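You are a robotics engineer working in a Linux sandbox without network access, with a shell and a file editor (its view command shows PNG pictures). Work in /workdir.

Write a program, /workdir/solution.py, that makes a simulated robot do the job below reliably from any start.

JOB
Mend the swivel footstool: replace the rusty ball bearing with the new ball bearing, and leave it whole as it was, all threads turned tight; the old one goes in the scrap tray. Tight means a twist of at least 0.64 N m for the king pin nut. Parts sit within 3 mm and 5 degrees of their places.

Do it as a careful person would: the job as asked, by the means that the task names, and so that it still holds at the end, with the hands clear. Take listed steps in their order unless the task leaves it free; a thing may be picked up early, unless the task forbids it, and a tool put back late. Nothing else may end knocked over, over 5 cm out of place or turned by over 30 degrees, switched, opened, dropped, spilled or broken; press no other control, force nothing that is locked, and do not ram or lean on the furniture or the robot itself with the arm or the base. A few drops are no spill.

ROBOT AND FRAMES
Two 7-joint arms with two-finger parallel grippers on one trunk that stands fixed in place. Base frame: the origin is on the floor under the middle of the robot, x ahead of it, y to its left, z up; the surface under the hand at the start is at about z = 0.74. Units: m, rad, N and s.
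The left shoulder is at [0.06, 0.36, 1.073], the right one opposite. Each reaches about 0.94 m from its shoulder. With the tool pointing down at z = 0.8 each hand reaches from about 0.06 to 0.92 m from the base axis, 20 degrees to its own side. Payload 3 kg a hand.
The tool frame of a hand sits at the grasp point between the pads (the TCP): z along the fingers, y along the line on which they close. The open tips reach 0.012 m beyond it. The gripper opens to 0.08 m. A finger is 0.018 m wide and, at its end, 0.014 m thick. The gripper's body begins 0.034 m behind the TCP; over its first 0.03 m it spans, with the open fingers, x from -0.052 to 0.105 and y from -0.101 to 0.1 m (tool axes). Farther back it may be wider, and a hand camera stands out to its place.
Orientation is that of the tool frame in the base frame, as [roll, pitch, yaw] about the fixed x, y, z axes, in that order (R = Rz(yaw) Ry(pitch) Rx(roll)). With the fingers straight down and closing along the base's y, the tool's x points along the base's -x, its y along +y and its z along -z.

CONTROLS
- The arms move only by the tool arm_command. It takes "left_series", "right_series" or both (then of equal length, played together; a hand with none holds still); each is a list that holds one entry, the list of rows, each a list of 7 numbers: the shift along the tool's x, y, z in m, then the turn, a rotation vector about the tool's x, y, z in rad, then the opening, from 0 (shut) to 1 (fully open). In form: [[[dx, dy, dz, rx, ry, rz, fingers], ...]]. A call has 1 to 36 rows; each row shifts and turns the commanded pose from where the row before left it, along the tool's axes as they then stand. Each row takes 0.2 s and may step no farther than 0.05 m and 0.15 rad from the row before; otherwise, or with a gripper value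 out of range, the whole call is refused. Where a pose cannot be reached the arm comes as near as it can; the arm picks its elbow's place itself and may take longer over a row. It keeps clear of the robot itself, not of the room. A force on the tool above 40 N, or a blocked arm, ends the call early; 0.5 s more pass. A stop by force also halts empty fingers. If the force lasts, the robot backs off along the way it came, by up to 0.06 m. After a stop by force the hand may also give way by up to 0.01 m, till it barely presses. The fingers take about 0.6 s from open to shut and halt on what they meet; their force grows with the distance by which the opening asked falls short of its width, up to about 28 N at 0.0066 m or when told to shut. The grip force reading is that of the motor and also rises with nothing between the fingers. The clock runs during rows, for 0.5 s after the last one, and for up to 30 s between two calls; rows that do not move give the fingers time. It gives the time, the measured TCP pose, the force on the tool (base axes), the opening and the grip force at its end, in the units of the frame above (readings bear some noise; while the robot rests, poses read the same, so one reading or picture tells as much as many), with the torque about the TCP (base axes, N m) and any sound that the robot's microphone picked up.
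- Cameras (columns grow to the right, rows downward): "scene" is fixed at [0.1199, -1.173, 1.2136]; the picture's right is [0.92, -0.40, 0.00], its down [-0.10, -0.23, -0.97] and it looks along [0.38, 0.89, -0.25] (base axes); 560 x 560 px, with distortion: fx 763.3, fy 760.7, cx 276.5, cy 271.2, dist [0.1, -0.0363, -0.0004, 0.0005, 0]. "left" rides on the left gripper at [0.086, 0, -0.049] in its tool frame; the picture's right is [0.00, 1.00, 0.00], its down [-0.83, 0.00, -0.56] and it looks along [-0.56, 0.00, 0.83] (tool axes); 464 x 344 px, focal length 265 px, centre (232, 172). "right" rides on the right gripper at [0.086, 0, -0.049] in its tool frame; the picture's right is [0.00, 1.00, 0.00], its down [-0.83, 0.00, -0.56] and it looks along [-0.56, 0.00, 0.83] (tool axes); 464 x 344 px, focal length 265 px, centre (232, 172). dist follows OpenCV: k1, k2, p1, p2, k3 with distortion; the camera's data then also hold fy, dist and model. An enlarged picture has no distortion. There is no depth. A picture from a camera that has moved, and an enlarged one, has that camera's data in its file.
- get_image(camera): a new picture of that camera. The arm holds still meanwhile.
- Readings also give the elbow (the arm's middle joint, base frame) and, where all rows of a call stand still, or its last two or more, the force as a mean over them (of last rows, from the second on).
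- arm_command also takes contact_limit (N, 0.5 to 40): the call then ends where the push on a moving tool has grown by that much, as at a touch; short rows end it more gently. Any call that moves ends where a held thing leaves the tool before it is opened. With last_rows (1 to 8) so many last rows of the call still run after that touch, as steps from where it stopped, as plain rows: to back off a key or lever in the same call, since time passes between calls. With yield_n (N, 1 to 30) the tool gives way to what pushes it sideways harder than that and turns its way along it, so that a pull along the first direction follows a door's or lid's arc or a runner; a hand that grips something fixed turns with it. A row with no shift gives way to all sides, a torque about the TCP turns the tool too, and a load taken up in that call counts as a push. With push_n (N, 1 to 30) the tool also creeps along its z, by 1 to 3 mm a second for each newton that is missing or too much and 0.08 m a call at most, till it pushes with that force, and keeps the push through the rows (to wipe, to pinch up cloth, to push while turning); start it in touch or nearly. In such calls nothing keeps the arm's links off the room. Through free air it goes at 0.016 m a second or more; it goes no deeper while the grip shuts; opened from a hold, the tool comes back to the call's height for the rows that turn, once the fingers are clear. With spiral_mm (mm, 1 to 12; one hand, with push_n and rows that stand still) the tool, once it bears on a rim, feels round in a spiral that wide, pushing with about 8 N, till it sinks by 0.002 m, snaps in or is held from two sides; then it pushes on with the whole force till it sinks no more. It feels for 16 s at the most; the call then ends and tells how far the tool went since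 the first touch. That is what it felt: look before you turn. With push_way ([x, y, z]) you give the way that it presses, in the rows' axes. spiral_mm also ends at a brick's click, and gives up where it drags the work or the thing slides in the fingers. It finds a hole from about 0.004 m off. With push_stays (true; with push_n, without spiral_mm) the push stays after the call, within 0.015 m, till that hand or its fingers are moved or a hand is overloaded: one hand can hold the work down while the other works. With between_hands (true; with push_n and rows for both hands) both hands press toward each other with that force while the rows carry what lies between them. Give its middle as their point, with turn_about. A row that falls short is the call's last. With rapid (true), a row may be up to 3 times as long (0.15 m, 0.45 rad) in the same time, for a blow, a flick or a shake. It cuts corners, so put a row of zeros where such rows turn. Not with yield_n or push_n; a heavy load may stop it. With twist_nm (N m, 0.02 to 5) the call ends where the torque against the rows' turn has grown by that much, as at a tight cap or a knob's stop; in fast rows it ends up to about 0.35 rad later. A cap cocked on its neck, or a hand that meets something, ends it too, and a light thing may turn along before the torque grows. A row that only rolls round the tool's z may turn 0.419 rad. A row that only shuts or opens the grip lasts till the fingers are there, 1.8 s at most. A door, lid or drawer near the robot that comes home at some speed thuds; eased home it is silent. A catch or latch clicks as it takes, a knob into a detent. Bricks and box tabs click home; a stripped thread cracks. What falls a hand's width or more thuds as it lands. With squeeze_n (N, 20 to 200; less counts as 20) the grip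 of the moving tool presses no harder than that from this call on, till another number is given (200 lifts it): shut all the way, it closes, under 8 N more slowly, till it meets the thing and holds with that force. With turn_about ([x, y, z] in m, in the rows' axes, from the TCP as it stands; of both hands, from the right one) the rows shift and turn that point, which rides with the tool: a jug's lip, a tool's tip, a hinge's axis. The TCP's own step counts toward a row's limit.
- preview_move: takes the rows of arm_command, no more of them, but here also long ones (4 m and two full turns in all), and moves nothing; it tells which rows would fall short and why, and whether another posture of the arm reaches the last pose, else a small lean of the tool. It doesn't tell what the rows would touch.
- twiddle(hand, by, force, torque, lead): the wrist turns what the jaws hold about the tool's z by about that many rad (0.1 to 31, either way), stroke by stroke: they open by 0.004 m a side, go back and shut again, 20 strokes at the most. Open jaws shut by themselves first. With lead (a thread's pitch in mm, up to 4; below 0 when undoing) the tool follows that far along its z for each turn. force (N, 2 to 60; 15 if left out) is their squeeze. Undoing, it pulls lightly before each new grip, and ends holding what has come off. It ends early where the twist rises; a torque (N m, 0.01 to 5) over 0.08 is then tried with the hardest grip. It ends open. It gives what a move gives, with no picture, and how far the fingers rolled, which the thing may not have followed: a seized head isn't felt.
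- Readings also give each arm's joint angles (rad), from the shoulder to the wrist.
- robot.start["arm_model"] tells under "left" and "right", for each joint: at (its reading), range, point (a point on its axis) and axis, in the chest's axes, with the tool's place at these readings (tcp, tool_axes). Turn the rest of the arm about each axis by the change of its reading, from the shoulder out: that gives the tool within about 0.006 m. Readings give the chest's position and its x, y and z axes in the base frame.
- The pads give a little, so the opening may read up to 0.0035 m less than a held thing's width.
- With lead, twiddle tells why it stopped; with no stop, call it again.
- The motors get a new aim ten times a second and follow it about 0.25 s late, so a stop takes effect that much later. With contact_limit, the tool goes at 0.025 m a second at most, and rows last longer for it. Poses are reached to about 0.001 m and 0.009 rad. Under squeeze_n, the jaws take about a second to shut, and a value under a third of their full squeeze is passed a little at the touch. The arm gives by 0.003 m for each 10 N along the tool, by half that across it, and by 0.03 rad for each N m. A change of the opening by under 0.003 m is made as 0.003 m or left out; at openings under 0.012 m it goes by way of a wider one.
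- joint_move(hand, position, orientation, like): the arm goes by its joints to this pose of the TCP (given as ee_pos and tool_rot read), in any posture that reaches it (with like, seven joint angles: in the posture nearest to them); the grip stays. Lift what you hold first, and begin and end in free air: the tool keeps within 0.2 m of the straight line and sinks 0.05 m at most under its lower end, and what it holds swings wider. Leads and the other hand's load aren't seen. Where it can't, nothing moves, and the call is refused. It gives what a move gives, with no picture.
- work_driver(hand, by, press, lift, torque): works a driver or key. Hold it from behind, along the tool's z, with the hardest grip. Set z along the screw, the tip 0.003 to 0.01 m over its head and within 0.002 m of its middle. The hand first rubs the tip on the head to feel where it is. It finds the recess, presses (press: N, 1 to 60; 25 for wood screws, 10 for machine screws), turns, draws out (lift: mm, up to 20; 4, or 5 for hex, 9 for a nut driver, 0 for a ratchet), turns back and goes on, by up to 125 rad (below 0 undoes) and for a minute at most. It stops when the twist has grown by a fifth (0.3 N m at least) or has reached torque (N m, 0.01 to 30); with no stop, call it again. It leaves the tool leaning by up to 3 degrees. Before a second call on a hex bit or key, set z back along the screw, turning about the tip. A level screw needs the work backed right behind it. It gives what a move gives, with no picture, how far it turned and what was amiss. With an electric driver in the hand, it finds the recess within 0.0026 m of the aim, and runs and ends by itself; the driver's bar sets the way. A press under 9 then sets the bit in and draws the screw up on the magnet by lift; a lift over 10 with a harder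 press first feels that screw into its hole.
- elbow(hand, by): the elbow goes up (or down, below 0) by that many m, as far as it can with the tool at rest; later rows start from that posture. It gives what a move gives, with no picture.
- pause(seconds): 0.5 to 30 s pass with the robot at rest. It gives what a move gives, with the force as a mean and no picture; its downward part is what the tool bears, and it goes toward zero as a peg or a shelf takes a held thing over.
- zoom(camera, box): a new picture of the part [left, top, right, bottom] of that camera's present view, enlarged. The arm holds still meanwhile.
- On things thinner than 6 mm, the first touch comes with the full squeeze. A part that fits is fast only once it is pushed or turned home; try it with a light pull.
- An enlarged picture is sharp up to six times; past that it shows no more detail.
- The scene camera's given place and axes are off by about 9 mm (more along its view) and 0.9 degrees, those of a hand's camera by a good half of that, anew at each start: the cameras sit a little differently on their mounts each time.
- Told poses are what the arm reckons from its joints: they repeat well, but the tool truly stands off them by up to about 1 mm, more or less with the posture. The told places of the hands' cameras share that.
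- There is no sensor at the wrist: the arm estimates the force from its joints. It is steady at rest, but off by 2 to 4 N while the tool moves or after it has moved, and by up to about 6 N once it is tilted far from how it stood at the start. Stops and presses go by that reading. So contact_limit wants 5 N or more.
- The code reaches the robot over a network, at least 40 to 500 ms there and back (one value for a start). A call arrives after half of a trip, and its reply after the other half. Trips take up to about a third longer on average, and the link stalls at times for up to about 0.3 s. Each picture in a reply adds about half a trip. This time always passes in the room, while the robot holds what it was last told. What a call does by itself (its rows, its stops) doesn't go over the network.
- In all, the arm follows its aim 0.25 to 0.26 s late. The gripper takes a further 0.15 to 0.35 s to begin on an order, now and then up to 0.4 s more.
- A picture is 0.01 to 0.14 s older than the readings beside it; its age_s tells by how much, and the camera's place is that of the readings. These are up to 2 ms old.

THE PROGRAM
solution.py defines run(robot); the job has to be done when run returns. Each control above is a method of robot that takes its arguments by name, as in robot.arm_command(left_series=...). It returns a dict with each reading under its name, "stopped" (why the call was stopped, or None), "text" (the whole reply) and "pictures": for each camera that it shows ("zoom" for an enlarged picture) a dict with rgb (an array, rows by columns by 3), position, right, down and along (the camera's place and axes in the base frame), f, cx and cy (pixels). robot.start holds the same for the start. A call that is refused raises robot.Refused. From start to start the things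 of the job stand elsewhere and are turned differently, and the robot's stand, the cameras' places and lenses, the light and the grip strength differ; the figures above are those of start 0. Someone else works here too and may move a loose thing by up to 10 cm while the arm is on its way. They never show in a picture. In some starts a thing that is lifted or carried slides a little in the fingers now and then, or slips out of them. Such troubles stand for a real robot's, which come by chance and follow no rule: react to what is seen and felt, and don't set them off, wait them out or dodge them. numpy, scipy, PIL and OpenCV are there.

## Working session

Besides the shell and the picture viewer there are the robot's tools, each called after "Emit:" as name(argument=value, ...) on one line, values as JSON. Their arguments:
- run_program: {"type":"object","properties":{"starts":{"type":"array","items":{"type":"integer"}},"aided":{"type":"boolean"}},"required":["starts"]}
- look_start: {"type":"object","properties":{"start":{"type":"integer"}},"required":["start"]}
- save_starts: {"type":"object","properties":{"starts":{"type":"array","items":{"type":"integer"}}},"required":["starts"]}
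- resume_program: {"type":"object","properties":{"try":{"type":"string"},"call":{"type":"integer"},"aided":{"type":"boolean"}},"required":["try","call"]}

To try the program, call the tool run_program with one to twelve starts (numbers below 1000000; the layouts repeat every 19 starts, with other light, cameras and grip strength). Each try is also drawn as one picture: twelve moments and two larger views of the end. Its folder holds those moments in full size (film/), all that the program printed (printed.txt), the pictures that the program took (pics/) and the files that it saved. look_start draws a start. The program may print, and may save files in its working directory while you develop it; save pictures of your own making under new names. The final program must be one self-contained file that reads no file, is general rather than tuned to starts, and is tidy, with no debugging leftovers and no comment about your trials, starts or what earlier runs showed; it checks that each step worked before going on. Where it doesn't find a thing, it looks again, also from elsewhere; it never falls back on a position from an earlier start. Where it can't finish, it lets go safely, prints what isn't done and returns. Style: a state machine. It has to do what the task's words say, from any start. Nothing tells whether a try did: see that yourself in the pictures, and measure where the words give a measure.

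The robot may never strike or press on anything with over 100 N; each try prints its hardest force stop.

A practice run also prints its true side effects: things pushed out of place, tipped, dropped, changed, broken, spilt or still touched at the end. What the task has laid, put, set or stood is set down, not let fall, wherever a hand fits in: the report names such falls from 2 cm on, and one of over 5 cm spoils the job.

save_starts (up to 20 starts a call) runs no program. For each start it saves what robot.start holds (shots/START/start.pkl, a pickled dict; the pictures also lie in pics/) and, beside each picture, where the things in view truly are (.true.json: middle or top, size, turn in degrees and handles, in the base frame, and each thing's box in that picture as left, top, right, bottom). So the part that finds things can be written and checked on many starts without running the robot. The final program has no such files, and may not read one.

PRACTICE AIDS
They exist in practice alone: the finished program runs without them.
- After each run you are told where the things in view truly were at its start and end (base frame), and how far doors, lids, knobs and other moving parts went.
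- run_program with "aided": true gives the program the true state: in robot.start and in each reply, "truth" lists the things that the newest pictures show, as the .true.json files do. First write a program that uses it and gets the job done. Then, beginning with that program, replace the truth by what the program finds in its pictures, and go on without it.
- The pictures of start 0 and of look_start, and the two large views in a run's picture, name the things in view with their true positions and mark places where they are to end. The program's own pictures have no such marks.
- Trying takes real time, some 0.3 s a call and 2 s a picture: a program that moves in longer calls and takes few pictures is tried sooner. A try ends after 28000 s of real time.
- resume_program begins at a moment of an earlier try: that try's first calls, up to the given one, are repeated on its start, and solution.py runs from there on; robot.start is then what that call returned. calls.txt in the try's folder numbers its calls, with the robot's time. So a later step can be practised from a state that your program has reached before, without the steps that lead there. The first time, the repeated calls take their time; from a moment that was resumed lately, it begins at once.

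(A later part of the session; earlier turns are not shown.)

```bash
cd /workdir && sed -n 1,400p src/p5_bench.py
```

```text
# ---------------------------------------------------------------- finding and handling

PIN_TOP = 0.884
TIPS = 0.012
TIP_GAP = 0.0016
HAND_RADIUS, FOREARM_RADIUS = 0.115, 0.07
HAND_OUTLINE = [(x, side * y, 0) for side in (-1, 1)
                for x, y in ((0.052, 0.03), (0.032, 0.1), (-0.032, 0.1), (-0.105, 0.03))]
YAWS = np.arange(-pi, pi, pi / 6)
LEDGES = (TABLE, TABLE + 0.035, TABLE + 0.125)
FAIR, SURE = 0.45, 0.55

# How far a pose may stray from the expected one: along x, y, z, and about them.
UPRIGHT = [0.01, 0.01, 0.0001, 0.001, 0.001, 0.1]
LYING = [0.01, 0.01, 0.0015, 0.01, 0.01, 0.1]
ROUGHLY = [0.01, 0.01, 0.008, 0.02, 0.02, 0.1]
ASKEW = [0.015, 0.015, 0.015, 0.15, 0.15, 0.15]
IN_HAND = [0.005, 0.001, 0.003, 0.01, 0.1, 0.03]
PIVOTED = [0.005, 0.001, 0.0001, 0.01, 0.1, 0.03]


class Stuck(Exception):
    """The job cannot go on."""


def tip_height(hand, opening):
    """The height of the fingertips' lowest corner."""
    corners = list(product((-0.009, 0.009), (-opening / 2 - 0.014, opening / 2 + 0.014), [-TIPS]))
    return transform(hand, corners)[:, 2].min()


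def off_table(hand, opening):
    """This pose, raised as far as it takes to keep the fingertips off the table."""
    return raised(hand, max(0.0, TABLE + TIP_GAP - tip_height(hand, opening)))


def hand_room(hand, width, opening, points):
    """The least gap to the table or these points, for a hand that comes in along its axis and shuts to this width."""
    x, y, z = transform(inverse(hand), points).T
    parts = ((-0.01, 0.01, width / 2 or -1, opening / 2 + 0.016, -TIPS),
             (-0.011, 0.011, -1, opening / 2 + 0.035, 0.015),
             (-0.033, 0.033, -1, 0.1, 0.034), (-0.105, 0.052, -1, 0.035, 0.034))
    gaps = [np.max([back - x, x - front, inner - abs(y), abs(y) - outer, bottom - z], axis=0).min(initial=1.0)
            for back, front, inner, outer, bottom in parts]
    return min(*gaps, transform(hand @ pose(z=0.034), HAND_OUTLINE)[:, 2].min() - TABLE - 0.004)


class Bench:
    """The two arms, the things on the table, and the ways to find and move them."""

    def __init__(self, robot):
        self.robot = robot
        self.arms = []
        self.left, self.right = Arm(robot, "left", self.arms), Arm(robot, "right", self.arms)
        self.table = TableMap()
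        self.stool = None
        self.lookouts = [(arm, pose(x, y, 1.08, 0, radians(pitch))) for arm, x, y, pitch in (
            (self.left, 0.48, 0.36, 34), (self.left, 0.68, 0.28, 26),
            (self.right, 0.48, -0.16, 34), (self.right, 0.68, -0.14, 26))]

        leaning = [(tilt, 0) for tilt in (15, 30, 45, 60, 80)]
        self.seat = Thing("seat", SEAT, 0.046, 0.002, 2 * pi, [(0, 0.12)], seated=0.025, detail=SLOTS,
                          grips=[pose(z=-0.008, yaw=yaw) for yaw in (0, pi)], width=0.030, standoff=0.11,
                          tumbles=product((12, 25, 38, 52), range(0, 180, 20)))
        self.nut = Thing("nut", NUT, 0.0082, 0.0004, pi / 3, [(0, 0.04)], seated=0.0,
                         grips=[pose(z=0.005, yaw=pi / 6)], width=0.017, standoff=0.045, tumbles=[(30, 0), (90, 0)])
        self.cross = Thing("cross", CROSS, 0.008, 0.0012, pi / 2, [(0, 0.095)], seated=-0.009, standoff=0.1,
                           grips=[pose(z=0.005, yaw=(k + 0.5) * pi / 2) for k in range(4)], width=0.052,
                           tumbles=product((12, 25, 40, 55), (0, 30, 60)))
        self.ring = Thing("ring", RING, 0.009, 0.0007, 0, [(0, 0.057)], seated=-0.017,
                          grips=[pose(z=0.0042)], width=0.056, tumbles=leaning)
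        self.rusty, self.new = (Thing(name, BEARING, 0.009, 0.0007, 0, [(0, 0.054)], seated=-0.027,
                                      grips=[pose(z=0.0042)], width=0.050, tumbles=leaning)
                                for name in ("rusty bearing", "new bearing"))
        self.spanner = Spanner()
        self.tray = Thing("tray", TRAY, 0.025, 0.0015, pi, [(0, 0.085)])
        self.pin = Thing("king pin", PIN, 0.0, 0.0003, 0, [(0, 0.12)], seated=0.0)
        self.base = Thing("base", FEET, 0.03, 0.002, pi / 2, [(0, 0.14)])
        self.things = [self.seat, self.nut, self.cross, self.ring, self.rusty, self.new, self.spanner, self.tray,
                       self.pin]

    # ---- getting about

    def other(self, arm):
        return self.right if arm is self.left else self.left

    def holder(self, thing):
        return next((arm for arm in self.arms if arm.load is thing), None)

    def dangles(self, arm):
        """Tells whether the hand holds the spanner by a mere pinch, from which it may swing down."""
        return arm.load is self.spanner and arm.makeshift

    def hang(self, arm):
        """How far the hand and its load may reach down under the TCP."""
        if self.dangles(arm):
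            return 0.85 * np.abs(transform(arm.held, arm.load.shape.points)).max()
        return arm.aim[2, 3] - arm.load.lowest(arm.aim @ arm.held) if arm.load else TIPS

    def safe_height(self, arm):
        """The height at which the hand and its load pass over everything on the table."""
        tops = [thing.points()[:, 2].max() for thing in self.things if thing.place is not None]
        return max([PIN_TOP, *tops]) + self.hang(arm) + 0.039

    def travel(self, arm, goal):
        """Goes up, across above everything on the table, and down to the goal."""
        height = self.safe_height(arm)
        if distance(arm.aim, goal) > 0.03 or angle_between(arm.aim, goal) > 0.3 or arm.fell_short:
            arm.rise_to(height)
            if arm.is_twisted() or arm.fell_short:
                arm.unwind()
            arm.swing_over(arm.drawn_in(raised(goal, max(0.0, height - goal[2, 3]))))
        if np.linalg.norm(to_twist(inverse(arm.aim) @ goal)) > 0.005 or (not arm.load and
                                                                         abs(arm.width - arm.opening) > 0.004):
            self.approach(arm, goal)
            arm.aim = arm.pose

    def approach(self, arm, goal):
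        """Goes straight to the goal; low down beside the stool, it goes slowly and stops at a touch."""
        if self.stool is None or goal[2, 3] > PIN_TOP - 0.02 or not 0.02 < distance(goal, self.stool) < 0.21:
            arm.go(goal)
        elif arm.play(arm.route(goal, 0.005), contact_limit=12.0):
            raise Setback(f"the {arm.side} hand met something on its way down")

    def park(self, arm):
        rest = pose(0.44, math.copysign(0.48, arm.shoulder[1]), 1.06)
        if distance(arm.aim, rest) > 0.02:
            self.travel(arm, rest)

    def use(self, arm, goal):
        """Brings an arm to the goal, with the other one out of its way."""
        self.park(self.other(arm))
        self.travel(arm, goal)

    def over(self, arm, point, height, roll=0.0):
        """The hand's pose straight over a point, with its wrist rolled this far from the middle."""
        return pose(*point[:2], point[2] + height, bearing_to(arm.shoulder, point) + roll)

    # ---- room on the table

    def lying(self, but=None):
        return [thing for thing in self.things if thing.place is not None and not thing.on_stool and thing is not but]

    def is_askew(self, thing):
        """Tells whether a loose thing leans, or lies on top of another."""
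        return not thing.on_stool and (tilt_of(thing.place) > 0.01
                                       or thing.place[2, 3] > TABLE + thing.height + 0.001)

    def obstacles(self, but):
        """Points on the stool's base and on all the other things whose places are known."""
        others = [thing for thing in self.things if thing.place is not None and thing is not but]
        return np.vstack([transform(pose(*self.stool[:3, 3], yaw_of(self.base.place)), BASE_BODY),
                          *(transform(thing.place, SEAT_BODY) for thing in others if thing is self.seat),
                          *(thing.points() for thing in others)])

    def headroom(self, but=None):
        """The distance from points to whatever may stand tall enough to meet a lowered hand."""
        low = self.table.bare | self.table.low
        low &= ~self.table.within(self.stool[:3, 3], 0.115 if self.seat.on_stool else 0.09)
        if self.seat in self.lying(but):
            low &= ~self.table.under(self.seat)
        return self.table.clearance(low)

    def rate_hands(self, arm, hands, thing, width, opening, stretch=0.7):
        """A cost for each pose of the hand at the thing: low where it has room, endless where it cannot go."""
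        headroom, obstacles, own = self.headroom(thing), self.obstacles(thing), thing.points()
        nearest, wrist_room = KDTree(obstacles).query, self.table.wrist_room()
        costs = np.full(len(hands), np.inf)
        for index, hand in enumerate(hands):
            above = hand @ pose(z=thing.standoff)
            way_in = [hand] + [raised(above, rise) for rise in np.arange(0.0, max(0.01, 0.99 - above[2, 3]), 0.03)]
            if not (tilt_of(hand) < radians(56) and arm.reaches(hand, stretch)
                    and arm.reaches(way_in[-1], stretch + 0.012) and wrist_room(above)):
                continue
            cost = 0.1 * abs(arm.roll(hand)) + 3 * tilt_of(hand)
            cost += sum(angle_between(hand, failed) < radians(25) and distance(hand, failed) < 0.04
                        for failed in thing.failed_grips)
            if not thing.on_stool:
                room = min(nearest(arm.forearm(hand))[0].min() - FOREARM_RADIUS,
                           hand_room(hand, width, opening, own[np.linalg.norm(own - hand[:3, 3], axis=1) > 0.045]),
                           *(hand_room(stop, width, opening, obstacles) for stop in [raised(hand, 0.03), *way_in]))
                if room < -0.001 or tip_height(hand, opening) < TABLE - 0.003:
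                    continue
                cost += 150 * max(0.0, 0.008 - room)
            if hand[2, 3] < TABLE + 0.08:
                cost += 40 * max(0.0, 0.04 - headroom(transform(hand, HAND_OUTLINE)).min())
            costs[index] = cost
        return costs

    def free_spot(self, thing, holder, taker):
        """A bare place on the table where one arm can lay the thing and another, or it, can take it up.

        A place with ample room and easy reach is preferred to one that merely serves.
        """
        free = self.table.bare & ~self.table.within(self.stool[:3, 3], 0.15)
        for other in self.lying(thing):
            free &= ~self.table.under(other)
        space, headroom = self.table.clearance(free), self.headroom(thing)
        aside = (-0.25, 0.3) if thing is self.seat else (-0.12, 0.18)
        wish = self.stool[:2, 3] + aside if holder is taker is self.left else np.array([0.46, 0.0])
        points = self.table.points[::3, ::3].reshape(-1, 3)
        points = points[space(points) > 0.04]
        cramped = np.maximum(0.0, 0.42 - np.linalg.norm((points - holder.shoulder)[:, :2], axis=1))
        points = points[np.argsort(np.linalg.norm(points[:, :2] - wish, axis=1) + 4 * cramped)]

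        def serves(arm, hand, stretch):
            return arm.reaches(hand, stretch, 0.4) and headroom(transform(hand, HAND_OUTLINE)).min() > 0.02

        for room, gap, stretch in ((0.09, 0.01, 0.68), (0.06, 0.0, 0.695)):
            for point, roll in product(points[headroom(points) > room], sorted(YAWS, key=abs)):
                laid = self.over(holder, point, 0.0, roll) @ holder.held
                place = pose(*laid[:2, 3], TABLE + thing.height, yaw_of(laid))
                if (all(space(transform(place, (x, 0, 0))) > radius + gap for x, radius in thing.footprint)
                        and serves(holder, place @ inverse(holder.held), stretch)
                        and any(serves(taker, turned @ grip, stretch)
                                for turned in thing.alike(place) for grip in thing.grips)):
                    return place
        raise Stuck(f"there is no free place for the {thing.name}")

    # ---- looking

    def sight(self, arm, thing, guess, reach=0.01, span=0.08, spread=LYING, shape=None, heights=(0.0,), least=SURE):
        """Looks for the thing close to a guess, from where the hand is now."""
        view = arm.look(surroundings(shape or thing.shape, guess, reach))
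        cell = max(thing.cell, view.pixel_size(guess[:3, 3]))
        guesses = [guess @ pose(z=height, yaw=turn) for turn in thing.turns(cell, span) for height in heights]
        found = locate(view, shape or thing.shape, guesses, reach, cell, spread)
        if shape is None and found.quality > 0.4:
            found = self.right_way_round(thing, found, cell, spread)
        log("sight", arm.side, thing.name, fmt(found.place), "q%.2f" % found.quality, "off", np.round(1000 * (found.place - guess)[:3, 3], 1), DBG.true(thing.name))  #dbg
        return found if found.quality >= least and self.has_its_colour(thing, found) else None

    def right_way_round(self, thing, found, cell, spread):
        """The seat's two ends look nearly alike, and so do the spanner's two faces: takes the better fit."""
        if thing is self.seat:
            shape, guess = thing.shape, found.place @ pose(yaw=pi)
        elif thing is self.spanner:
            shape, guess = carried(thing.shape, MIRROR), found.place
        else:
            return found
        other = locate(found.edges.view, shape, [guess @ pose(yaw=turn) for turn in (-0.02, 0, 0.02)],
                       0.008, cell, spread)
        log("other way", thing.name, "%.2f against %.2f" % (other.quality, found.quality))  #dbg
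        if other.quality < found.quality + 0.04:
            return found
        if thing is self.spanner:
            thing.turn_over()
        return other

    def has_its_colour(self, thing, found):
        """Tells the round parts apart: the old bearing is brown, the new one golden, the ring grey."""
        if thing not in (self.ring, self.rusty, self.new):
            return True
        view = found.edges.view
        face = tint(view.sample(view.project(transform(found.place, arc(22.5e-3, 24)[0]))))
        red, blue = np.median(face, axis=0) - np.median(view.camera.table_tints, axis=0)
        brown = red > max(0.25, -0.8 * blue)
        log("tint", thing.name, "%.2f %.2f" % (red, blue))  #dbg
        return brown if thing is self.rusty else not brown and (blue < -0.12 if thing is self.new else blue > -0.4)

    def lies_free(self, thing, place):
        """Tells whether the thing is seen about flat on the table, with nothing near that could prop it up."""
        if self.stool is None or thing.on_stool or tilt_of(place) > radians(12):
            return False
        nearest = KDTree(self.obstacles(thing)[:, :2]).query
        return (abs(transform(place, thing.shape.points.mean(0) * [1, 1, 0])[2] - TABLE - thing.height) < 0.012
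                and all(nearest(transform(place, (x, 0, 0))[:2])[0] > radius for x, radius in thing.footprint))

    def note(self, thing, place):
        """Notes a thing's pose; if it lies flat on the table as far as can be told, it is taken to do so."""
        flat = pose(*place[:2, 3], TABLE + thing.height, yaw_of(place))
        rise = transform(place - flat, thing.shape.points)[:, 2]
        if (abs(rise.mean()) < 0.003 and np.ptp(rise) < 0.008 and tilt_of(place) < radians(15)
                or self.lies_free(thing, place)):
            thing.place = flat
        else:
            thing.place = level(place) if thing.on_stool else place

    def confirm(self, arm, thing):
        """Makes sure that the thing is still where it was, and notes its exact place."""
        found = self.sight(arm, thing, thing.place, 0.015, least=FAIR if self.is_askew(thing) else SURE)
        if not found:
            thing.lose(thing.place)
            raise Setback(f"the {thing.name} is not where it was")
        turn = 0.0 if thing.period else yaw_of(inverse(found.place) @ thing.place)
        self.note(thing, found.place @ pose(yaw=turn))

    def tiles(self, arm, thing):
        """Nine overlapping parts of the camera's view, each as a picture and a point in its middle."""
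        camera, whole = arm.camera, arm.look() if thing.cell > 0.0005 else None
        for corner in product(range(3), repeat=2):
            corner = np.array(corner) * camera.size // 4
            view = whole or arm.look_into([*corner.tolist(), *(corner + camera.size // 2).tolist()])
            yield view, transform(view.pose(), [*((corner + camera.size / 4 - camera.centre) / camera.focal), 1])

    def strewn(self, tiles, thing, rests):
        """For each tile its picture, these poses of the thing in its middle, and how far round them it reaches."""
        centred = pose(*-thing.shape.points.mean(0)[:2])
        for view, middle in tiles:
            guesses = [pose(*view.at_height(middle, rest[2, 3])[:2]) @ rest @ centred for rest in rests]
            yield view, guesses, 0.27 * (view.pose()[2, 3] - rests[0][2, 3])

    def candidates(self, thing, regions, spread):
        """The three best fits of the thing round the guesses of these regions, each at another place."""
        cell, centre = 2.5 * thing.cell, thing.shape.points.mean(0)
        apart = 0.3 * np.ptp(thing.shape.points[:, 0])
        matches = []
        for view, guesses, reach in regions:
            guesses = [guess for guess in guesses if view.faces(thing.shape, guess) > 0.35]
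            if guesses:
                matches += [(*found, view) for found in match(view, thing.shape, guesses, reach, cell, pose())]
        fits, spots = [], np.zeros((0, 3))
        for score, guess, view in sorted(matches, key=lambda found: -found[0]):
            spot = view.at_height(transform(guess, centre), TABLE)
            if score < 0.3 or len(fits) == 40:
                break
            if (np.linalg.norm(spots - spot, axis=1) < apart).sum() < 5 and not self.is_taken(view, spot, thing):
                fit = refine(view, thing.shape, guess, cell, spread)
                fits.append(refine(view, thing.shape, fit.place, max(thing.cell, view.pixel_size(spot)), spread))
                spots = np.vstack([spots, spot])
        order = sorted(range(len(fits)), key=lambda index: -fits[index].quality)
        log("candidates", thing.name, [(fmt(fits[index].place), round(float(fits[index].quality), 2)) for index in order[:2]])  #dbg
        return [fits[index] for rank, index in enumerate(order) if fits[index].quality > 0.35
                and not (np.linalg.norm(spots[order[:rank]] - spots[index], axis=1) < apart).any()][:3]

    def is_taken(self, view, spot, thing):
        """Tells whether a round part is looked for where the stool's cup or another round part is seen."""
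        if thing.period or thing.on_stool:
            return False
        known = [other.place[:3, 3] for other in (self.ring, self.rusty, self.new) if other.place is not None]
        if self.stool is not None:
            known.append(self.stool[:3, 3] - [0, 0, 0.036])
        return any(np.linalg.norm(view.at_height(point, TABLE) - spot) < 0.01 for point in known)

    def scan(self, arm, thing):
        """Searches the camera's whole view for a thing that lies level, on the table or in its place on the stool."""
        ground = PIN_TOP + thing.seated - thing.height if thing.on_stool else TABLE
        rests = [raised(rest, ground) for rest in thing.flat_rests(2.5 * thing.cell)]
        for fit in self.candidates(thing, self.strewn(self.tiles(arm, thing), thing, rests), ROUGHLY):
            found = self.sight(arm, thing, fit.place, 0.006, 0.03, ROUGHLY)
            if found:
                thing.place = pose(*found.place[:2, 3], ground + thing.height, yaw_of(found.place))
                self.table.low |= self.table.under(thing, 0.09 if thing.on_stool else 0.01)
                return True
        return False

    def scan_fallen(self, arm, thing):
        """Searches the camera's whole view for a thing that may lie flat, lean, or lie on top of another."""
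        tiles, cell = list(self.tiles(arm, thing)), 2.5 * thing.cell
        flat, view = thing.flat_rests(cell), tiles[0][0]
        propped = [pose(*self.stool[:2, 3], TABLE) @ rest for rest in thing.propped_rests(cell)]
        tipped = [raised(rest, ledge) for ledge in LEDGES for rest in flat + thing.tipped_rests(cell)
                  if ledge == TABLE or tilt_of(rest) < radians(20)]

        def found_in(regions, spread, least):
            for fit in self.candidates(thing, regions, spread):
                found = self.sight(arm, thing, fit.place, 0.006, 0.03, spread, least=least)
                place = self.cross_check(arm, thing, found) if found else None
                if place is not None:
                    self.note(thing, place)
                    self.table.low |= self.table.under(thing, 0.01)
                    return True
            return False

        return (found_in(self.strewn(tiles, thing, [raised(rest, TABLE) for rest in flat]), ROUGHLY, 0.7)
                or found_in([(view, propped, 0.05)], ASKEW, SURE)
                or (thing is self.spanner and self.scan_edgewise(view))
                or found_in([*self.strewn(tiles, thing, tipped), (view, propped, 0.05)], ASKEW, FAIR))

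    def usable(self, arm, stands):
        """Those of these places to look from where the arm has reach and room."""
        room, wrist_room = self.table.room(), self.table.wrist_room()

        def is_roomy(stand):
            return room(stand[:3, 3]) > HAND_RADIUS or (self.stool is not None and distance(stand, self.stool) < 0.2)

        return [stand for stand in stands
                if arm.reaches(stand) and is_roomy(stand) and wrist_room(stand) and not arm.is_barred(stand)]

    def stands_round(self, arm, point, back, yaws):
        """Usable poses in which the hand's camera looks down and inward at a point."""
        return self.usable(arm, [pose(*point[:2], 1.05, yaw) @ pose(-back, pitch=radians(24)) for yaw in yaws])

    def look_from(self, arm, stand):
        """Takes the camera to a stand; one that the arm does not get to is not tried again."""
        arm.barred.append(stand)
        self.use(arm, stand)
        arm.barred.pop()

    def cross_check(self, arm, thing, first):
        """Looks at a fallen thing from a second place; gives the pose on which both views agree, or None."""
        start, shape = arm.aim, thing.shape
        middle = transform(first.place, shape.points.mean(0))

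        def eye(hand):
            return (hand @ arm.camera.place())[:3, 3]

        def squareness(hand):
            return (eye(hand) - middle) @ first.place[:3, 2] / np.linalg.norm(eye(hand) - middle)
```

```bash
cd /workdir && sed -n 400,800p src/p5_bench.py
```

```text
        if not self.can_rest(thing, first.place, 0.03):
            return None
        if first.quality > 0.8 and self.lies_free(thing, first.place):
            return first.place
        stands = [stand for back in (0.03, 0.1, 0.17) for stand in self.stands_round(arm, middle, back, YAWS)
                  if np.linalg.norm(eye(stand) - eye(start)) > 0.08]
        if not stands:
            return first.place if first.quality > 0.7 else None
        self.look_from(arm, max(stands, key=squareness))
        second = self.sight(arm, thing, first.place, 0.015, 0.06, ASKEW, shape, least=FAIR)
        if second:
            place, edge_sets = second.place, [first.edges, second.edges]
            for softness, reach in ((8.0, 1.5), (2.0, 1.0), (1.0, 0.6)):
                place = solve(edge_sets, place, second.place, ASKEW, softness)
                edge_sets = [find_edges(edges.view, shape, place, reach * thing.cell) for edges in edge_sets]
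            qualities = [edges.quality for edges in edge_sets]
            log("both views", fmt(place), np.array(qualities), "low %.1f" % (1000 * (thing.lowest(place) - TABLE)))  #dbg
            if min(qualities) > 0.35 and max(qualities) > SURE and self.can_rest(thing, place, 0.006):
                return place
            apart = np.linalg.norm((first.place - second.place)[:3, 2:], axis=0)
            if min(first.quality, second.quality) > 0.7 and (apart < (0.1, 0.007)).all():
                return second.place
        self.travel(arm, start)
        return None

    def can_rest(self, thing, place, slack):
        """Tells whether the thing would lie over open table in this pose, and not below it."""
        return thing.lowest(place) > TABLE - slack and self.table.is_open(transform(place, thing.shape.points))

    def scan_edgewise(self, view):
        """Looks for the spanner standing on edge, when it shows as a mere streak of nearly its length."""
        for points in view.streaks(TABLE + 0.025):
            middle = points.mean(0)
            axes = np.linalg.svd(points - middle, full_matrices=False)[2]
            along, across = axes[:2] @ (points - middle).T
            if 0.165 < np.ptp(along) < 0.225 and np.median(np.abs(across)) < 0.0023 and self.table.is_open(points):
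                self.spanner.stand_on_edge(*middle[:2], TABLE + 0.014, bearing_to((0, 0), axes[0]))
                log("edgewise", fmt(self.spanner.place), middle * 1000, np.ptp(along), DBG.true("spanner"))  #dbg
                return True
        return False

    def search_stands(self, thing):
        """Places to search from: round the stool or the spot where the thing was last seen, then all over."""
        if thing.last_seen is not None:
            if self.stool is not None and distance(thing.last_seen, self.stool) < 0.15:
                yaws = bearing_to(thing.last_seen[:3, 3], self.stool[:3, 3]) + np.radians([0, 70, -70, 140, -140])
                yield from ((self.left, stand) for stand in self.stands_round(self.left, self.stool[:3, 3], 0.07, yaws))
            for shift in ((0, 0), (-0.14, 0), (0, 0.2), (0, -0.2), (0.14, 0)):
                target = np.r_[thing.last_seen[:2, 3] + shift, 1.05]
                arm = min(self.arms, key=lambda arm: np.linalg.norm(target - arm.shoulder) + 0.2 * bool(arm.load))
                stands = [self.over(arm, point, 0.0) @ pose(pitch=radians(24))
                          for point in np.linspace(target, (0.5, 0.1, 1.05), 10)]
                yield from ((arm, stand) for stand in self.usable(arm, stands)[:1])
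        for shift, (arm, lookout) in product(((0, 0), (-0.03, 0.1), (-0.03, -0.1)), self.lookouts):
            if not arm.is_barred(stand := pose(*shift) @ lookout):
                yield arm, stand

    def search(self, thing):
        """Searches for a thing whose place is not known; one that was on the stool may have fallen off.

        After a failed grip the search begins elsewhere, since the view may have misled.
        """
        may_fall = bool(thing.tumbles) and self.stool is not None
        stands, first = list(self.search_stands(thing)), len(thing.failed_grips)
        for arm, stand in stands[first:] + stands[:first]:
            if not arm.load:
                arm.opening = arm.FULL_OPENING
            self.look_from(arm, stand)
            if (self.scan_fallen if may_fall and not thing.on_stool else self.scan)(arm, thing):
                return
        if not (may_fall and thing.on_stool):
            raise Stuck(f"the {thing.name} is nowhere to be seen")
        thing.on_stool = False
        self.search(thing)

    def calibrate(self, arm, thing, shape, stands, height_spread):
        """Finds how the camera sits on the hand, from views of one thing taken from all round it."""
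        camera, edge_sets, place = arm.camera, [], thing.place
        spread = [0.05, 0.05, height_spread, 0.003, 0.003, 0.2]
        reach, heights = (0.004, (0.0,)) if camera.calibrated else (0.02, (-0.007, 0.0, 0.007))
        for roll, back, height in stands:
            middle = transform(place, shape.points.mean(0) * [1, 1, 0])
            hand = self.over(arm, middle, height, radians(roll)) @ pose(back)
            if arm.reaches(hand):
                arm.go(hand) if edge_sets else self.use(arm, hand)
                found = self.sight(arm, thing, place, reach, 0.04, ROUGHLY, shape, heights)
                if found:
                    edge_sets.append(found.edges)
                    for softness in (30, 8, 2):
                        place = solve(edge_sets, place, thing.place, spread, softness, camera)
        if len(edge_sets) >= 4:
            edge_sets = [find_edges(edges.view, shape, place, thing.cell) for edges in edge_sets]
            place = solve(edge_sets, place, thing.place, spread, 1.0, camera)
        log("calibrated", arm.side, camera.mount * 1000, fmt(place), [round(float(e.quality), 2) for e in edge_sets])  #dbg
        if len(edge_sets) < 4 or np.median([edges.quality for edges in edge_sets]) < 0.35:
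            camera.mount = camera.expected_mount
            thing.lose(thing.place)
            raise Setback(f"the views of the {thing.name} do not agree")
        camera.calibrated, camera.expected_mount = True, camera.mount
        camera.mount_spread = np.array([0.001] * 3 + [0.004] * 3)
        self.note(thing, place)

    def sight_load(self, arm):
        """The pose of the thing in hand, in the hand's frame, or None if it is not to be seen."""
        thing = arm.load
        shape = carried(thing.detail, arm.held)
        view = arm.look(surroundings(shape, arm.pose, 0.006))
        spread, slides = (PIVOTED, [0.0]) if thing is self.spanner else (IN_HAND, np.arange(-0.006, 0.003, 0.002))
        for drops, pitches in (([0.0], [0]), (slides, range(-24, 25, 3))):
            guesses = [view.hand @ pose(z=drop, pitch=radians(pitch)) for drop in drops for pitch in pitches]
            found = locate(view, shape, guesses, 0.007, min(thing.cell, 0.0007), spread, min(len(guesses), 8))
            if found.quality > 0.8:
                break
        slide = inverse(view.hand) @ found.place
        log("grip", thing.name, fmt(slide @ arm.held), "q%.2f" % found.quality, "slide", np.round(1000 * slide[:3, 3], 1), "%.1f°" % math.degrees(to_twist(slide)[4]), "w", arm.width, DBG.true(thing.name))  #dbg
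        return slide @ arm.held if found.quality >= 0.4 else None

    def check_grip(self, arm):
        """Notes how the thing sits in the fingers, since it may have slid; tells whether it was seen."""
        held = self.sight_load(arm)
        if held is not None:
            arm.held = held
            if arm.load is not self.spanner:
                arm.midline = float(np.clip(held[1, 3], -0.003, 0.003))
        return held is not None

    # ---- taking and laying down

    def plan_grip(self, arm, thing, grips, goals=None):
        """The thing's pose and the one of these grips with which the arm takes it best, and reaches the goals."""
        options = [(place, grip) for grip in grips if all(arm.reaches(goal @ grip) for goal in goals or ())
                   for place in thing.alike(thing.place)]
        costs = self.rate_hands(arm, [place @ grip for place, grip in options], thing, thing.width,
                                min(thing.width + 0.018, arm.FULL_OPENING))
        return options[costs.argmin()] if np.isfinite(costs).any() else None

    def plan_taking(self, arm, thing, goals):
        """Which hand takes the thing up and how: this one if it can, with a proper grip rather than a makeshift."""
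        for grips, taker in product((thing.grips, thing.makeshift_grips()), (arm, self.other(arm))):
            plan = self.plan_grip(taker, thing, grips, goals if taker is arm and grips is thing.grips else None)
            if plan:
                return taker, *plan
        return None

    def take(self, arm, thing, place, grip):
        """Looks at the thing once more from close by, and grips it."""
        thing.failed_grips.append(place @ grip)
        arm.opening = min(thing.width + 0.018, arm.FULL_OPENING)
        self.use(arm, place @ grip @ pose(z=thing.standoff))
        thing.place = place
        self.confirm(arm, thing)
        if angle_between(thing.place, place) > radians(10):
            arm.go(raised(arm.aim, 0.02))
            return
        hand = arm.gripping(thing.place, grip) @ pose(z=-0.002 if self.is_askew(thing) else 0.0)
        depth = 0.025 if thing is self.seat else thing.height + 0.006
        self.lower_fingers(arm, thing, off_table(hand, arm.opening), depth)
        self.shut_fingers(arm, thing, thing.place, thing.width - 0.004, thing.width + 0.005)
        arm.makeshift = not any(np.allclose(grip, proper) for proper in thing.grips)

    def plan_pinch(self):
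        """The best pinch across the spanner, however it lies: the arm, its pose, and the grip that this amounts to."""
        spanner, plans = self.spanner, []
        yaw = bearing_to((0, 0), spanner.place[:3, 0])
        for arm, along, way, shallow in product(self.arms, np.linspace(0.006, -0.194, 21), (0, pi), (0.0, 0.006)):
            point = transform(spanner.place, (along, 0, 0))
            hands = [off_table(pose(*point, yaw + way, radians(lean)) @ pose(z=shallow), 0.0)
                     for lean in range(-32, 33, 8)]
            costs = self.rate_hands(arm, hands, spanner, 0.0, spanner.width_at(along) + 0.014, 0.712)
            costs += 100 * (shallow + max(0.0, along)) + 8 * abs(along - spanner.MIDDLE)
            plans += [(cost, arm, hand, pose(along, yaw=way))
                      for cost, hand in zip(costs, hands) if np.isfinite(cost) and not arm.load]
        return min(plans, key=lambda plan: plan[0])[1:] if plans else None

    def pinch(self, arm, hand, grip):
        """Lifts the spanner out of a tight spot by a pinch, which only serves to lay it out in the open."""
        spanner, place, width = self.spanner, self.spanner.place, self.spanner.width_at(grip[0, 3])
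        log("pinch", arm.side, fmt(hand), "along %.0f" % (1000 * grip[0, 3]), "of", fmt(place))  #dbg
        spanner.failed_grips.append(hand)
        arm.opening = width + 0.014
        self.use(arm, hand @ pose(z=spanner.standoff))
        spanner.lose(place)
        self.lower_fingers(arm, spanner, hand, 0.035, 0.02)
        self.shut_fingers(arm, spanner, place, spanner.least_width, width + 0.004)
        arm.makeshift = True
        self.lift(arm)
        arm.held = inverse(grip)

    def lower_fingers(self, arm, thing, hand, depth, slack=0.0035):
        """Lowers the open fingers round the thing by this depth, or by this much less if they meet something."""
        self.approach(arm, hand @ pose(z=depth))
        arm.trim(hand @ pose(z=depth), 0.0007)
        for _ in range(2):
            touched = arm.feel(-hand[:3, 2] * arm.short_of(hand), 6.0, 0.0012)
            if not touched or arm.short_of(hand) < 0.0035:
                break
        log("lowered", touched, "%.1f" % (1000 * arm.short_of(hand)), "tips %.1f" % (1000 * (tip_height(arm.pose, arm.opening) - TABLE)))  #dbg
        if touched and arm.short_of(hand) > slack:
            arm.go(arm.aim @ pose(z=0.04))
            raise Setback(f"the fingers came down on top of the {thing.name}")
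        if touched:
            arm.go(arm.pose @ pose(z=0.0012))

    def shut_fingers(self, arm, thing, place, least, most):
        """Shuts the fingers on the thing at this place; it is in hand if they stop between these widths."""
        held, opening = inverse(arm.pose) @ place, arm.opening
        arm.set_fingers(0.0)
        log("closed on", thing.name, arm.width, arm.squeeze, fmt(held), arm.force)  #dbg
        if not least < arm.width < most:
            arm.set_fingers(opening)
            arm.go(arm.aim @ pose(z=thing.standoff))
            raise Setback(f"the fingers missed the {thing.name}")
        arm.load, arm.held = thing, held
        thing.place, thing.failed_grips = place, []
        if thing.home is None:
            thing.home = place

    def lift(self, arm):
        """Draws the thing just gripped straight up, off the table or the king pin."""
        thing = arm.load
        top = arm.pose[2, 3] + (0.025 + max(0.0, thing.height - thing.seated) if thing.on_stool else 0.033)
        for _ in range(4):
            if not arm.feel_to(top, 15.0, 0.004):
                was_loose, place = not thing.on_stool, self.table.under(thing)
                thing.place, thing.on_stool = None, False
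                if was_loose:
                    self.table.bare |= place & self.table.low
                    self.carry_clear(arm)
                return
        arm.go(raised(thing.place @ inverse(arm.held), 0.001), 0.002)
        self.release(arm)
        raise Setback(f"the {thing.name} does not come away")

    def carry_clear(self, arm):
        """Brings a fallen thing out from under the top of the stool."""
        points = transform(arm.aim, np.vstack([transform(arm.held, arm.load.shape.points), HAND_OUTLINE]))
        gap = np.linalg.norm(points[points[:, 2] < PIN_TOP - 0.015, :2] - self.stool[:2, 3], axis=1).min(initial=1.0)
        if gap < 0.1:
            outward = pose(yaw=bearing_to(self.stool[:3, 3], arm.aim[:3, 3]))[:3, 0]
            arm.play(arm.route(arm.drawn_in(pose(*outward * (0.1 - gap)) @ arm.aim), 0.005), contact_limit=15.0)

    def release(self, arm):
        """Opens the fingers and draws the hand up to where it sees the thing."""
        thing, arm.load = arm.load, None
        thing.place = level(arm.pose @ arm.held)
        arm.set_fingers(max(thing.width, arm.width) + 0.012)
        arm.go(raised(arm.aim, 0.02), 0.007)
        arm.go(raised(arm.aim, thing.standoff - 0.02))

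    def set_down(self, arm, place):
        """Lays the thing in hand at the place, lowering it until it is borne or the fingertips are all but down."""
        thing = arm.load
        self.use(arm, raised(place @ inverse(arm.held), 0.04))
        self.check_grip(arm)
        hand = place @ inverse(arm.held)
        slack = tip_height(hand, thing.width) - (place[2, 3] - thing.height) - TIP_GAP + 0.0005
        arm.go(raised(hand, 0.012))
        for _ in range(3):
            touched = arm.feel_to(hand[2, 3] - min(slack, 0.012), 6.0, 0.0015)
            if not touched or arm.pose[2, 3] < hand[2, 3] + 0.003:
                break
        log("set down", thing.name, touched, "%.1f" % (1000 * (arm.pose[2, 3] - hand[2, 3])), fmt(place))  #dbg
        if arm.pose[2, 3] > hand[2, 3] + 0.009 if touched else slack > 0.012:
            self.table.bare &= ~self.table.within(place[:3, 3], 0.06)
            arm.go(raised(hand, 0.04))
            raise Setback(f"the {thing.name} finds no rest there")
        self.release(arm)
        thing.place[2, 3] = place[2, 3]
        self.confirm(arm, thing)

    def lay_out(self, arm, place):
        """Lays the spanner down from a pinch, on an arc round its far end; if held by its faces, it is tipped over."""
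        hand = place @ inverse(arm.held)
        far = max((transform(place, self.spanner.shape.points * [1, 0, 0]) - hand[:3, 3])[:, :2], key=np.linalg.norm)
        self.use(arm, arm.drawn_in(pose(*far, np.linalg.norm(far) + 0.04) @ hand))
        _peek(self, arm)  #dbg
        arm.feel((0, 0, -0.045), step=0.004)
        height = arm.pose[2, 3] - hand[2, 3]
        arm.play([arm.drawn_in(pose(*far * (1 - math.cos(angle)), height * math.sin(angle)) @ hand)
                  for angle in np.linspace(pi / 2, 0.2, 35)], contact_limit=15.0)
        log("arc", "%.0f of %.0f" % (1000 * height, 1000 * np.linalg.norm(far)), fmt(arm.pose), arm.force)  #dbg
        hand = off_table(hand @ rolled(radians(20) if arm.width < 0.012 else 0.0), arm.width + 0.012)
        for _ in range(3):
            touched = arm.play(arm.route(hand, 0.004), contact_limit=10.0)
            log("laid out", touched, fmt(arm.pose), fmt(hand), arm.width, arm.force)  #dbg
            if not touched or arm.short_of(hand) < 0.02:
                break
        self.release(arm)
        self.spanner.lose(place @ pose(self.spanner.MIDDLE))

    def put_aside(self, arm, taker=None):
        place = self.free_spot(arm.load, arm, taker or arm)
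        self.lay_out(arm, place) if self.dangles(arm) else self.set_down(arm, place)

    def ways_out(self, thing):
        """The shifts that bring a thing into the open, best first; one that stands on edge is tipped over."""
        points, others = thing.points()[::2, :2], KDTree(self.obstacles(thing)[:, :2])
        ways, lengths = [pose(yaw=yaw)[:3, 0] for yaw in np.arange(0, 2 * pi, pi / 12)], (0.03, 0.05, 0.08)
        if tilt_of(thing.place) > radians(72):
            ways, lengths = [way for way in ways if abs(way @ thing.place[:3, 2]) > 0.85], (0.03,)

        def worth(shift):
            gaps = [np.minimum(others.query(points + share * shift[:2])[0], 0.06) for share in (0.3, 0.65, 1.0)]
            remote = np.linalg.norm(points.mean(0) + shift[:2] - (0.5, 0.2))
            return np.mean(gaps) + np.min(gaps, axis=1).mean() - 0.3 * max(0.25, remote)

        return sorted((way * length for way in ways for length in lengths), key=worth, reverse=True)

    def plan_drag(self, thing):
        """The arm, the pose in which its shut fingertips rest on the thing, and the shift to drag it by."""
        points = thing.points()
        middle = points.mean(0)
        radii = np.linalg.norm(points - middle, axis=1)
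        rim = points[radii > 0.5 * radii.max()]
        spots = middle + 0.7 * (rim[::len(rim) // 12] - middle)
        options = []
        for arm in (arm for arm in self.arms if not arm.load):
            hands = [self.over(arm, spot, TIPS + 0.002, roll) @ pose(pitch=radians(lean))
                     for spot in spots for roll in YAWS for lean in (0, -18, 25, -35)]
            costs = self.rate_hands(arm, hands, thing, 0.0, 0.0, 0.712)
            options += [(cost, arm, hand) for cost, hand in zip(costs, hands) if np.isfinite(cost)]
        for shift in self.ways_out(thing):
            across = np.cross(shift, [0, 0, 1]) / np.linalg.norm(shift)
            plans = [(cost + 30 * abs((hand[:3, 3] - middle) @ across), arm, hand)
                     for cost, arm, hand in options if arm.reaches(pose(*shift) @ hand, 0.712)]
            if plans:
                return *min(plans, key=lambda plan: plan[0])[1:], shift
        raise Stuck(f"the {thing.name} is out of reach")

    def drag(self, thing):
        """Presses the shut fingertips on a thing that they cannot get round, and draws it into the open."""
        arm, hand, shift = self.plan_drag(thing)
        points = thing.points()
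        log("drag", thing.name, fmt(thing.place), arm.side, fmt(hand), shift * 1000)  #dbg
        near = points[np.linalg.norm(points[:, :2] - hand[:2, 3], axis=1) < 0.035]
        thing.failed_grips.append(hand)
        arm.opening = 0.0
        self.use(arm, hand @ pose(z=thing.standoff))
        thing.lose(thing.place)
        self.approach(arm, hand @ pose(z=near[:, 2].max(initial=hand[2, 3] - TIPS) + TIPS + 0.008 - hand[2, 3]))
        beyond = np.clip(tip_height(hand, 0.0) - TABLE - 0.003, 0.006, 0.025)
        if arm.feel(-hand[:3, 2] * (arm.short_of(hand) + beyond), 6.0, 0.0015):
            log("pressed", fmt(arm.pose), arm.force)  #dbg
            arm.play(arm.route(pose(*shift) @ arm.aim, 0.003), push_n=8.0, contact_limit=20.0)
            log("dragged", fmt(arm.pose), arm.force)  #dbg
            thing.last_seen, thing.failed_grips = pose(*shift) @ thing.last_seen, []
        arm.go(arm.aim @ pose(z=thing.standoff), 0.01)

    def carrier(self, thing, places):
        """An arm that can lay the thing at one of the places, and the first such place."""
        for arm in sorted(self.arms, key=lambda arm: arm.load is not thing):
            grips = [inverse(arm.held)] if arm.load is thing else thing.grips
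            for place in places:
                if any(arm.reaches(place @ grip) and arm.reaches(raised(place @ grip, 0.2)) for grip in grips):
                    return arm, place
        raise Stuck(f"the place for the {thing.name} is out of reach")

    def fetch(self, arm, thing, goals=None, lift=True):
        """Gets the thing into this hand; from out of its reach it comes by way of a nearer spot."""
        for _ in range(12):
            holder = self.holder(thing)
            if holder is arm and not arm.makeshift and all(
                    arm.reaches(goal @ inverse(arm.held), 0.71, 0.05) for goal in goals or ()):
                return
            if holder:
                self.put_aside(holder, arm)
            elif arm.load:
                self.put_aside(arm)
            elif thing.place is None:
                self.search(thing)
            else:
                self.pick_up(arm, thing, goals, lift)
        raise Setback(f"the {thing.name} has not come to hand")

    def pick_up(self, arm, thing, goals=None, lift=True):
        """Takes the thing with this hand or else the other.

        Where neither gets a grip on it, the spanner is pinched, a loose cross that is in the way comes off,
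        or the thing is dragged clear.
        """
        plan, failures = self.plan_taking(arm, thing, goals), len(thing.failed_grips)
        if plan and (thing.on_stool or failures < (2 if thing is self.spanner else 3)):
            taker, place, grip = plan
            self.take(taker, thing, place, grip)
            if taker.load and (lift or not thing.on_stool):
                self.lift(taker)
        elif thing.on_stool:
            raise Stuck(f"the {thing.name} is out of reach")
        elif thing is self.spanner and failures < 5 and (plan := self.plan_pinch()):
            self.pinch(*plan)
        elif self.cross.on_stool and not self.nut.on_stool and distance(thing.place, self.stool) < 0.17:
            self.pick_up(self.left, self.cross)
        else:
            self.drag(thing)
```

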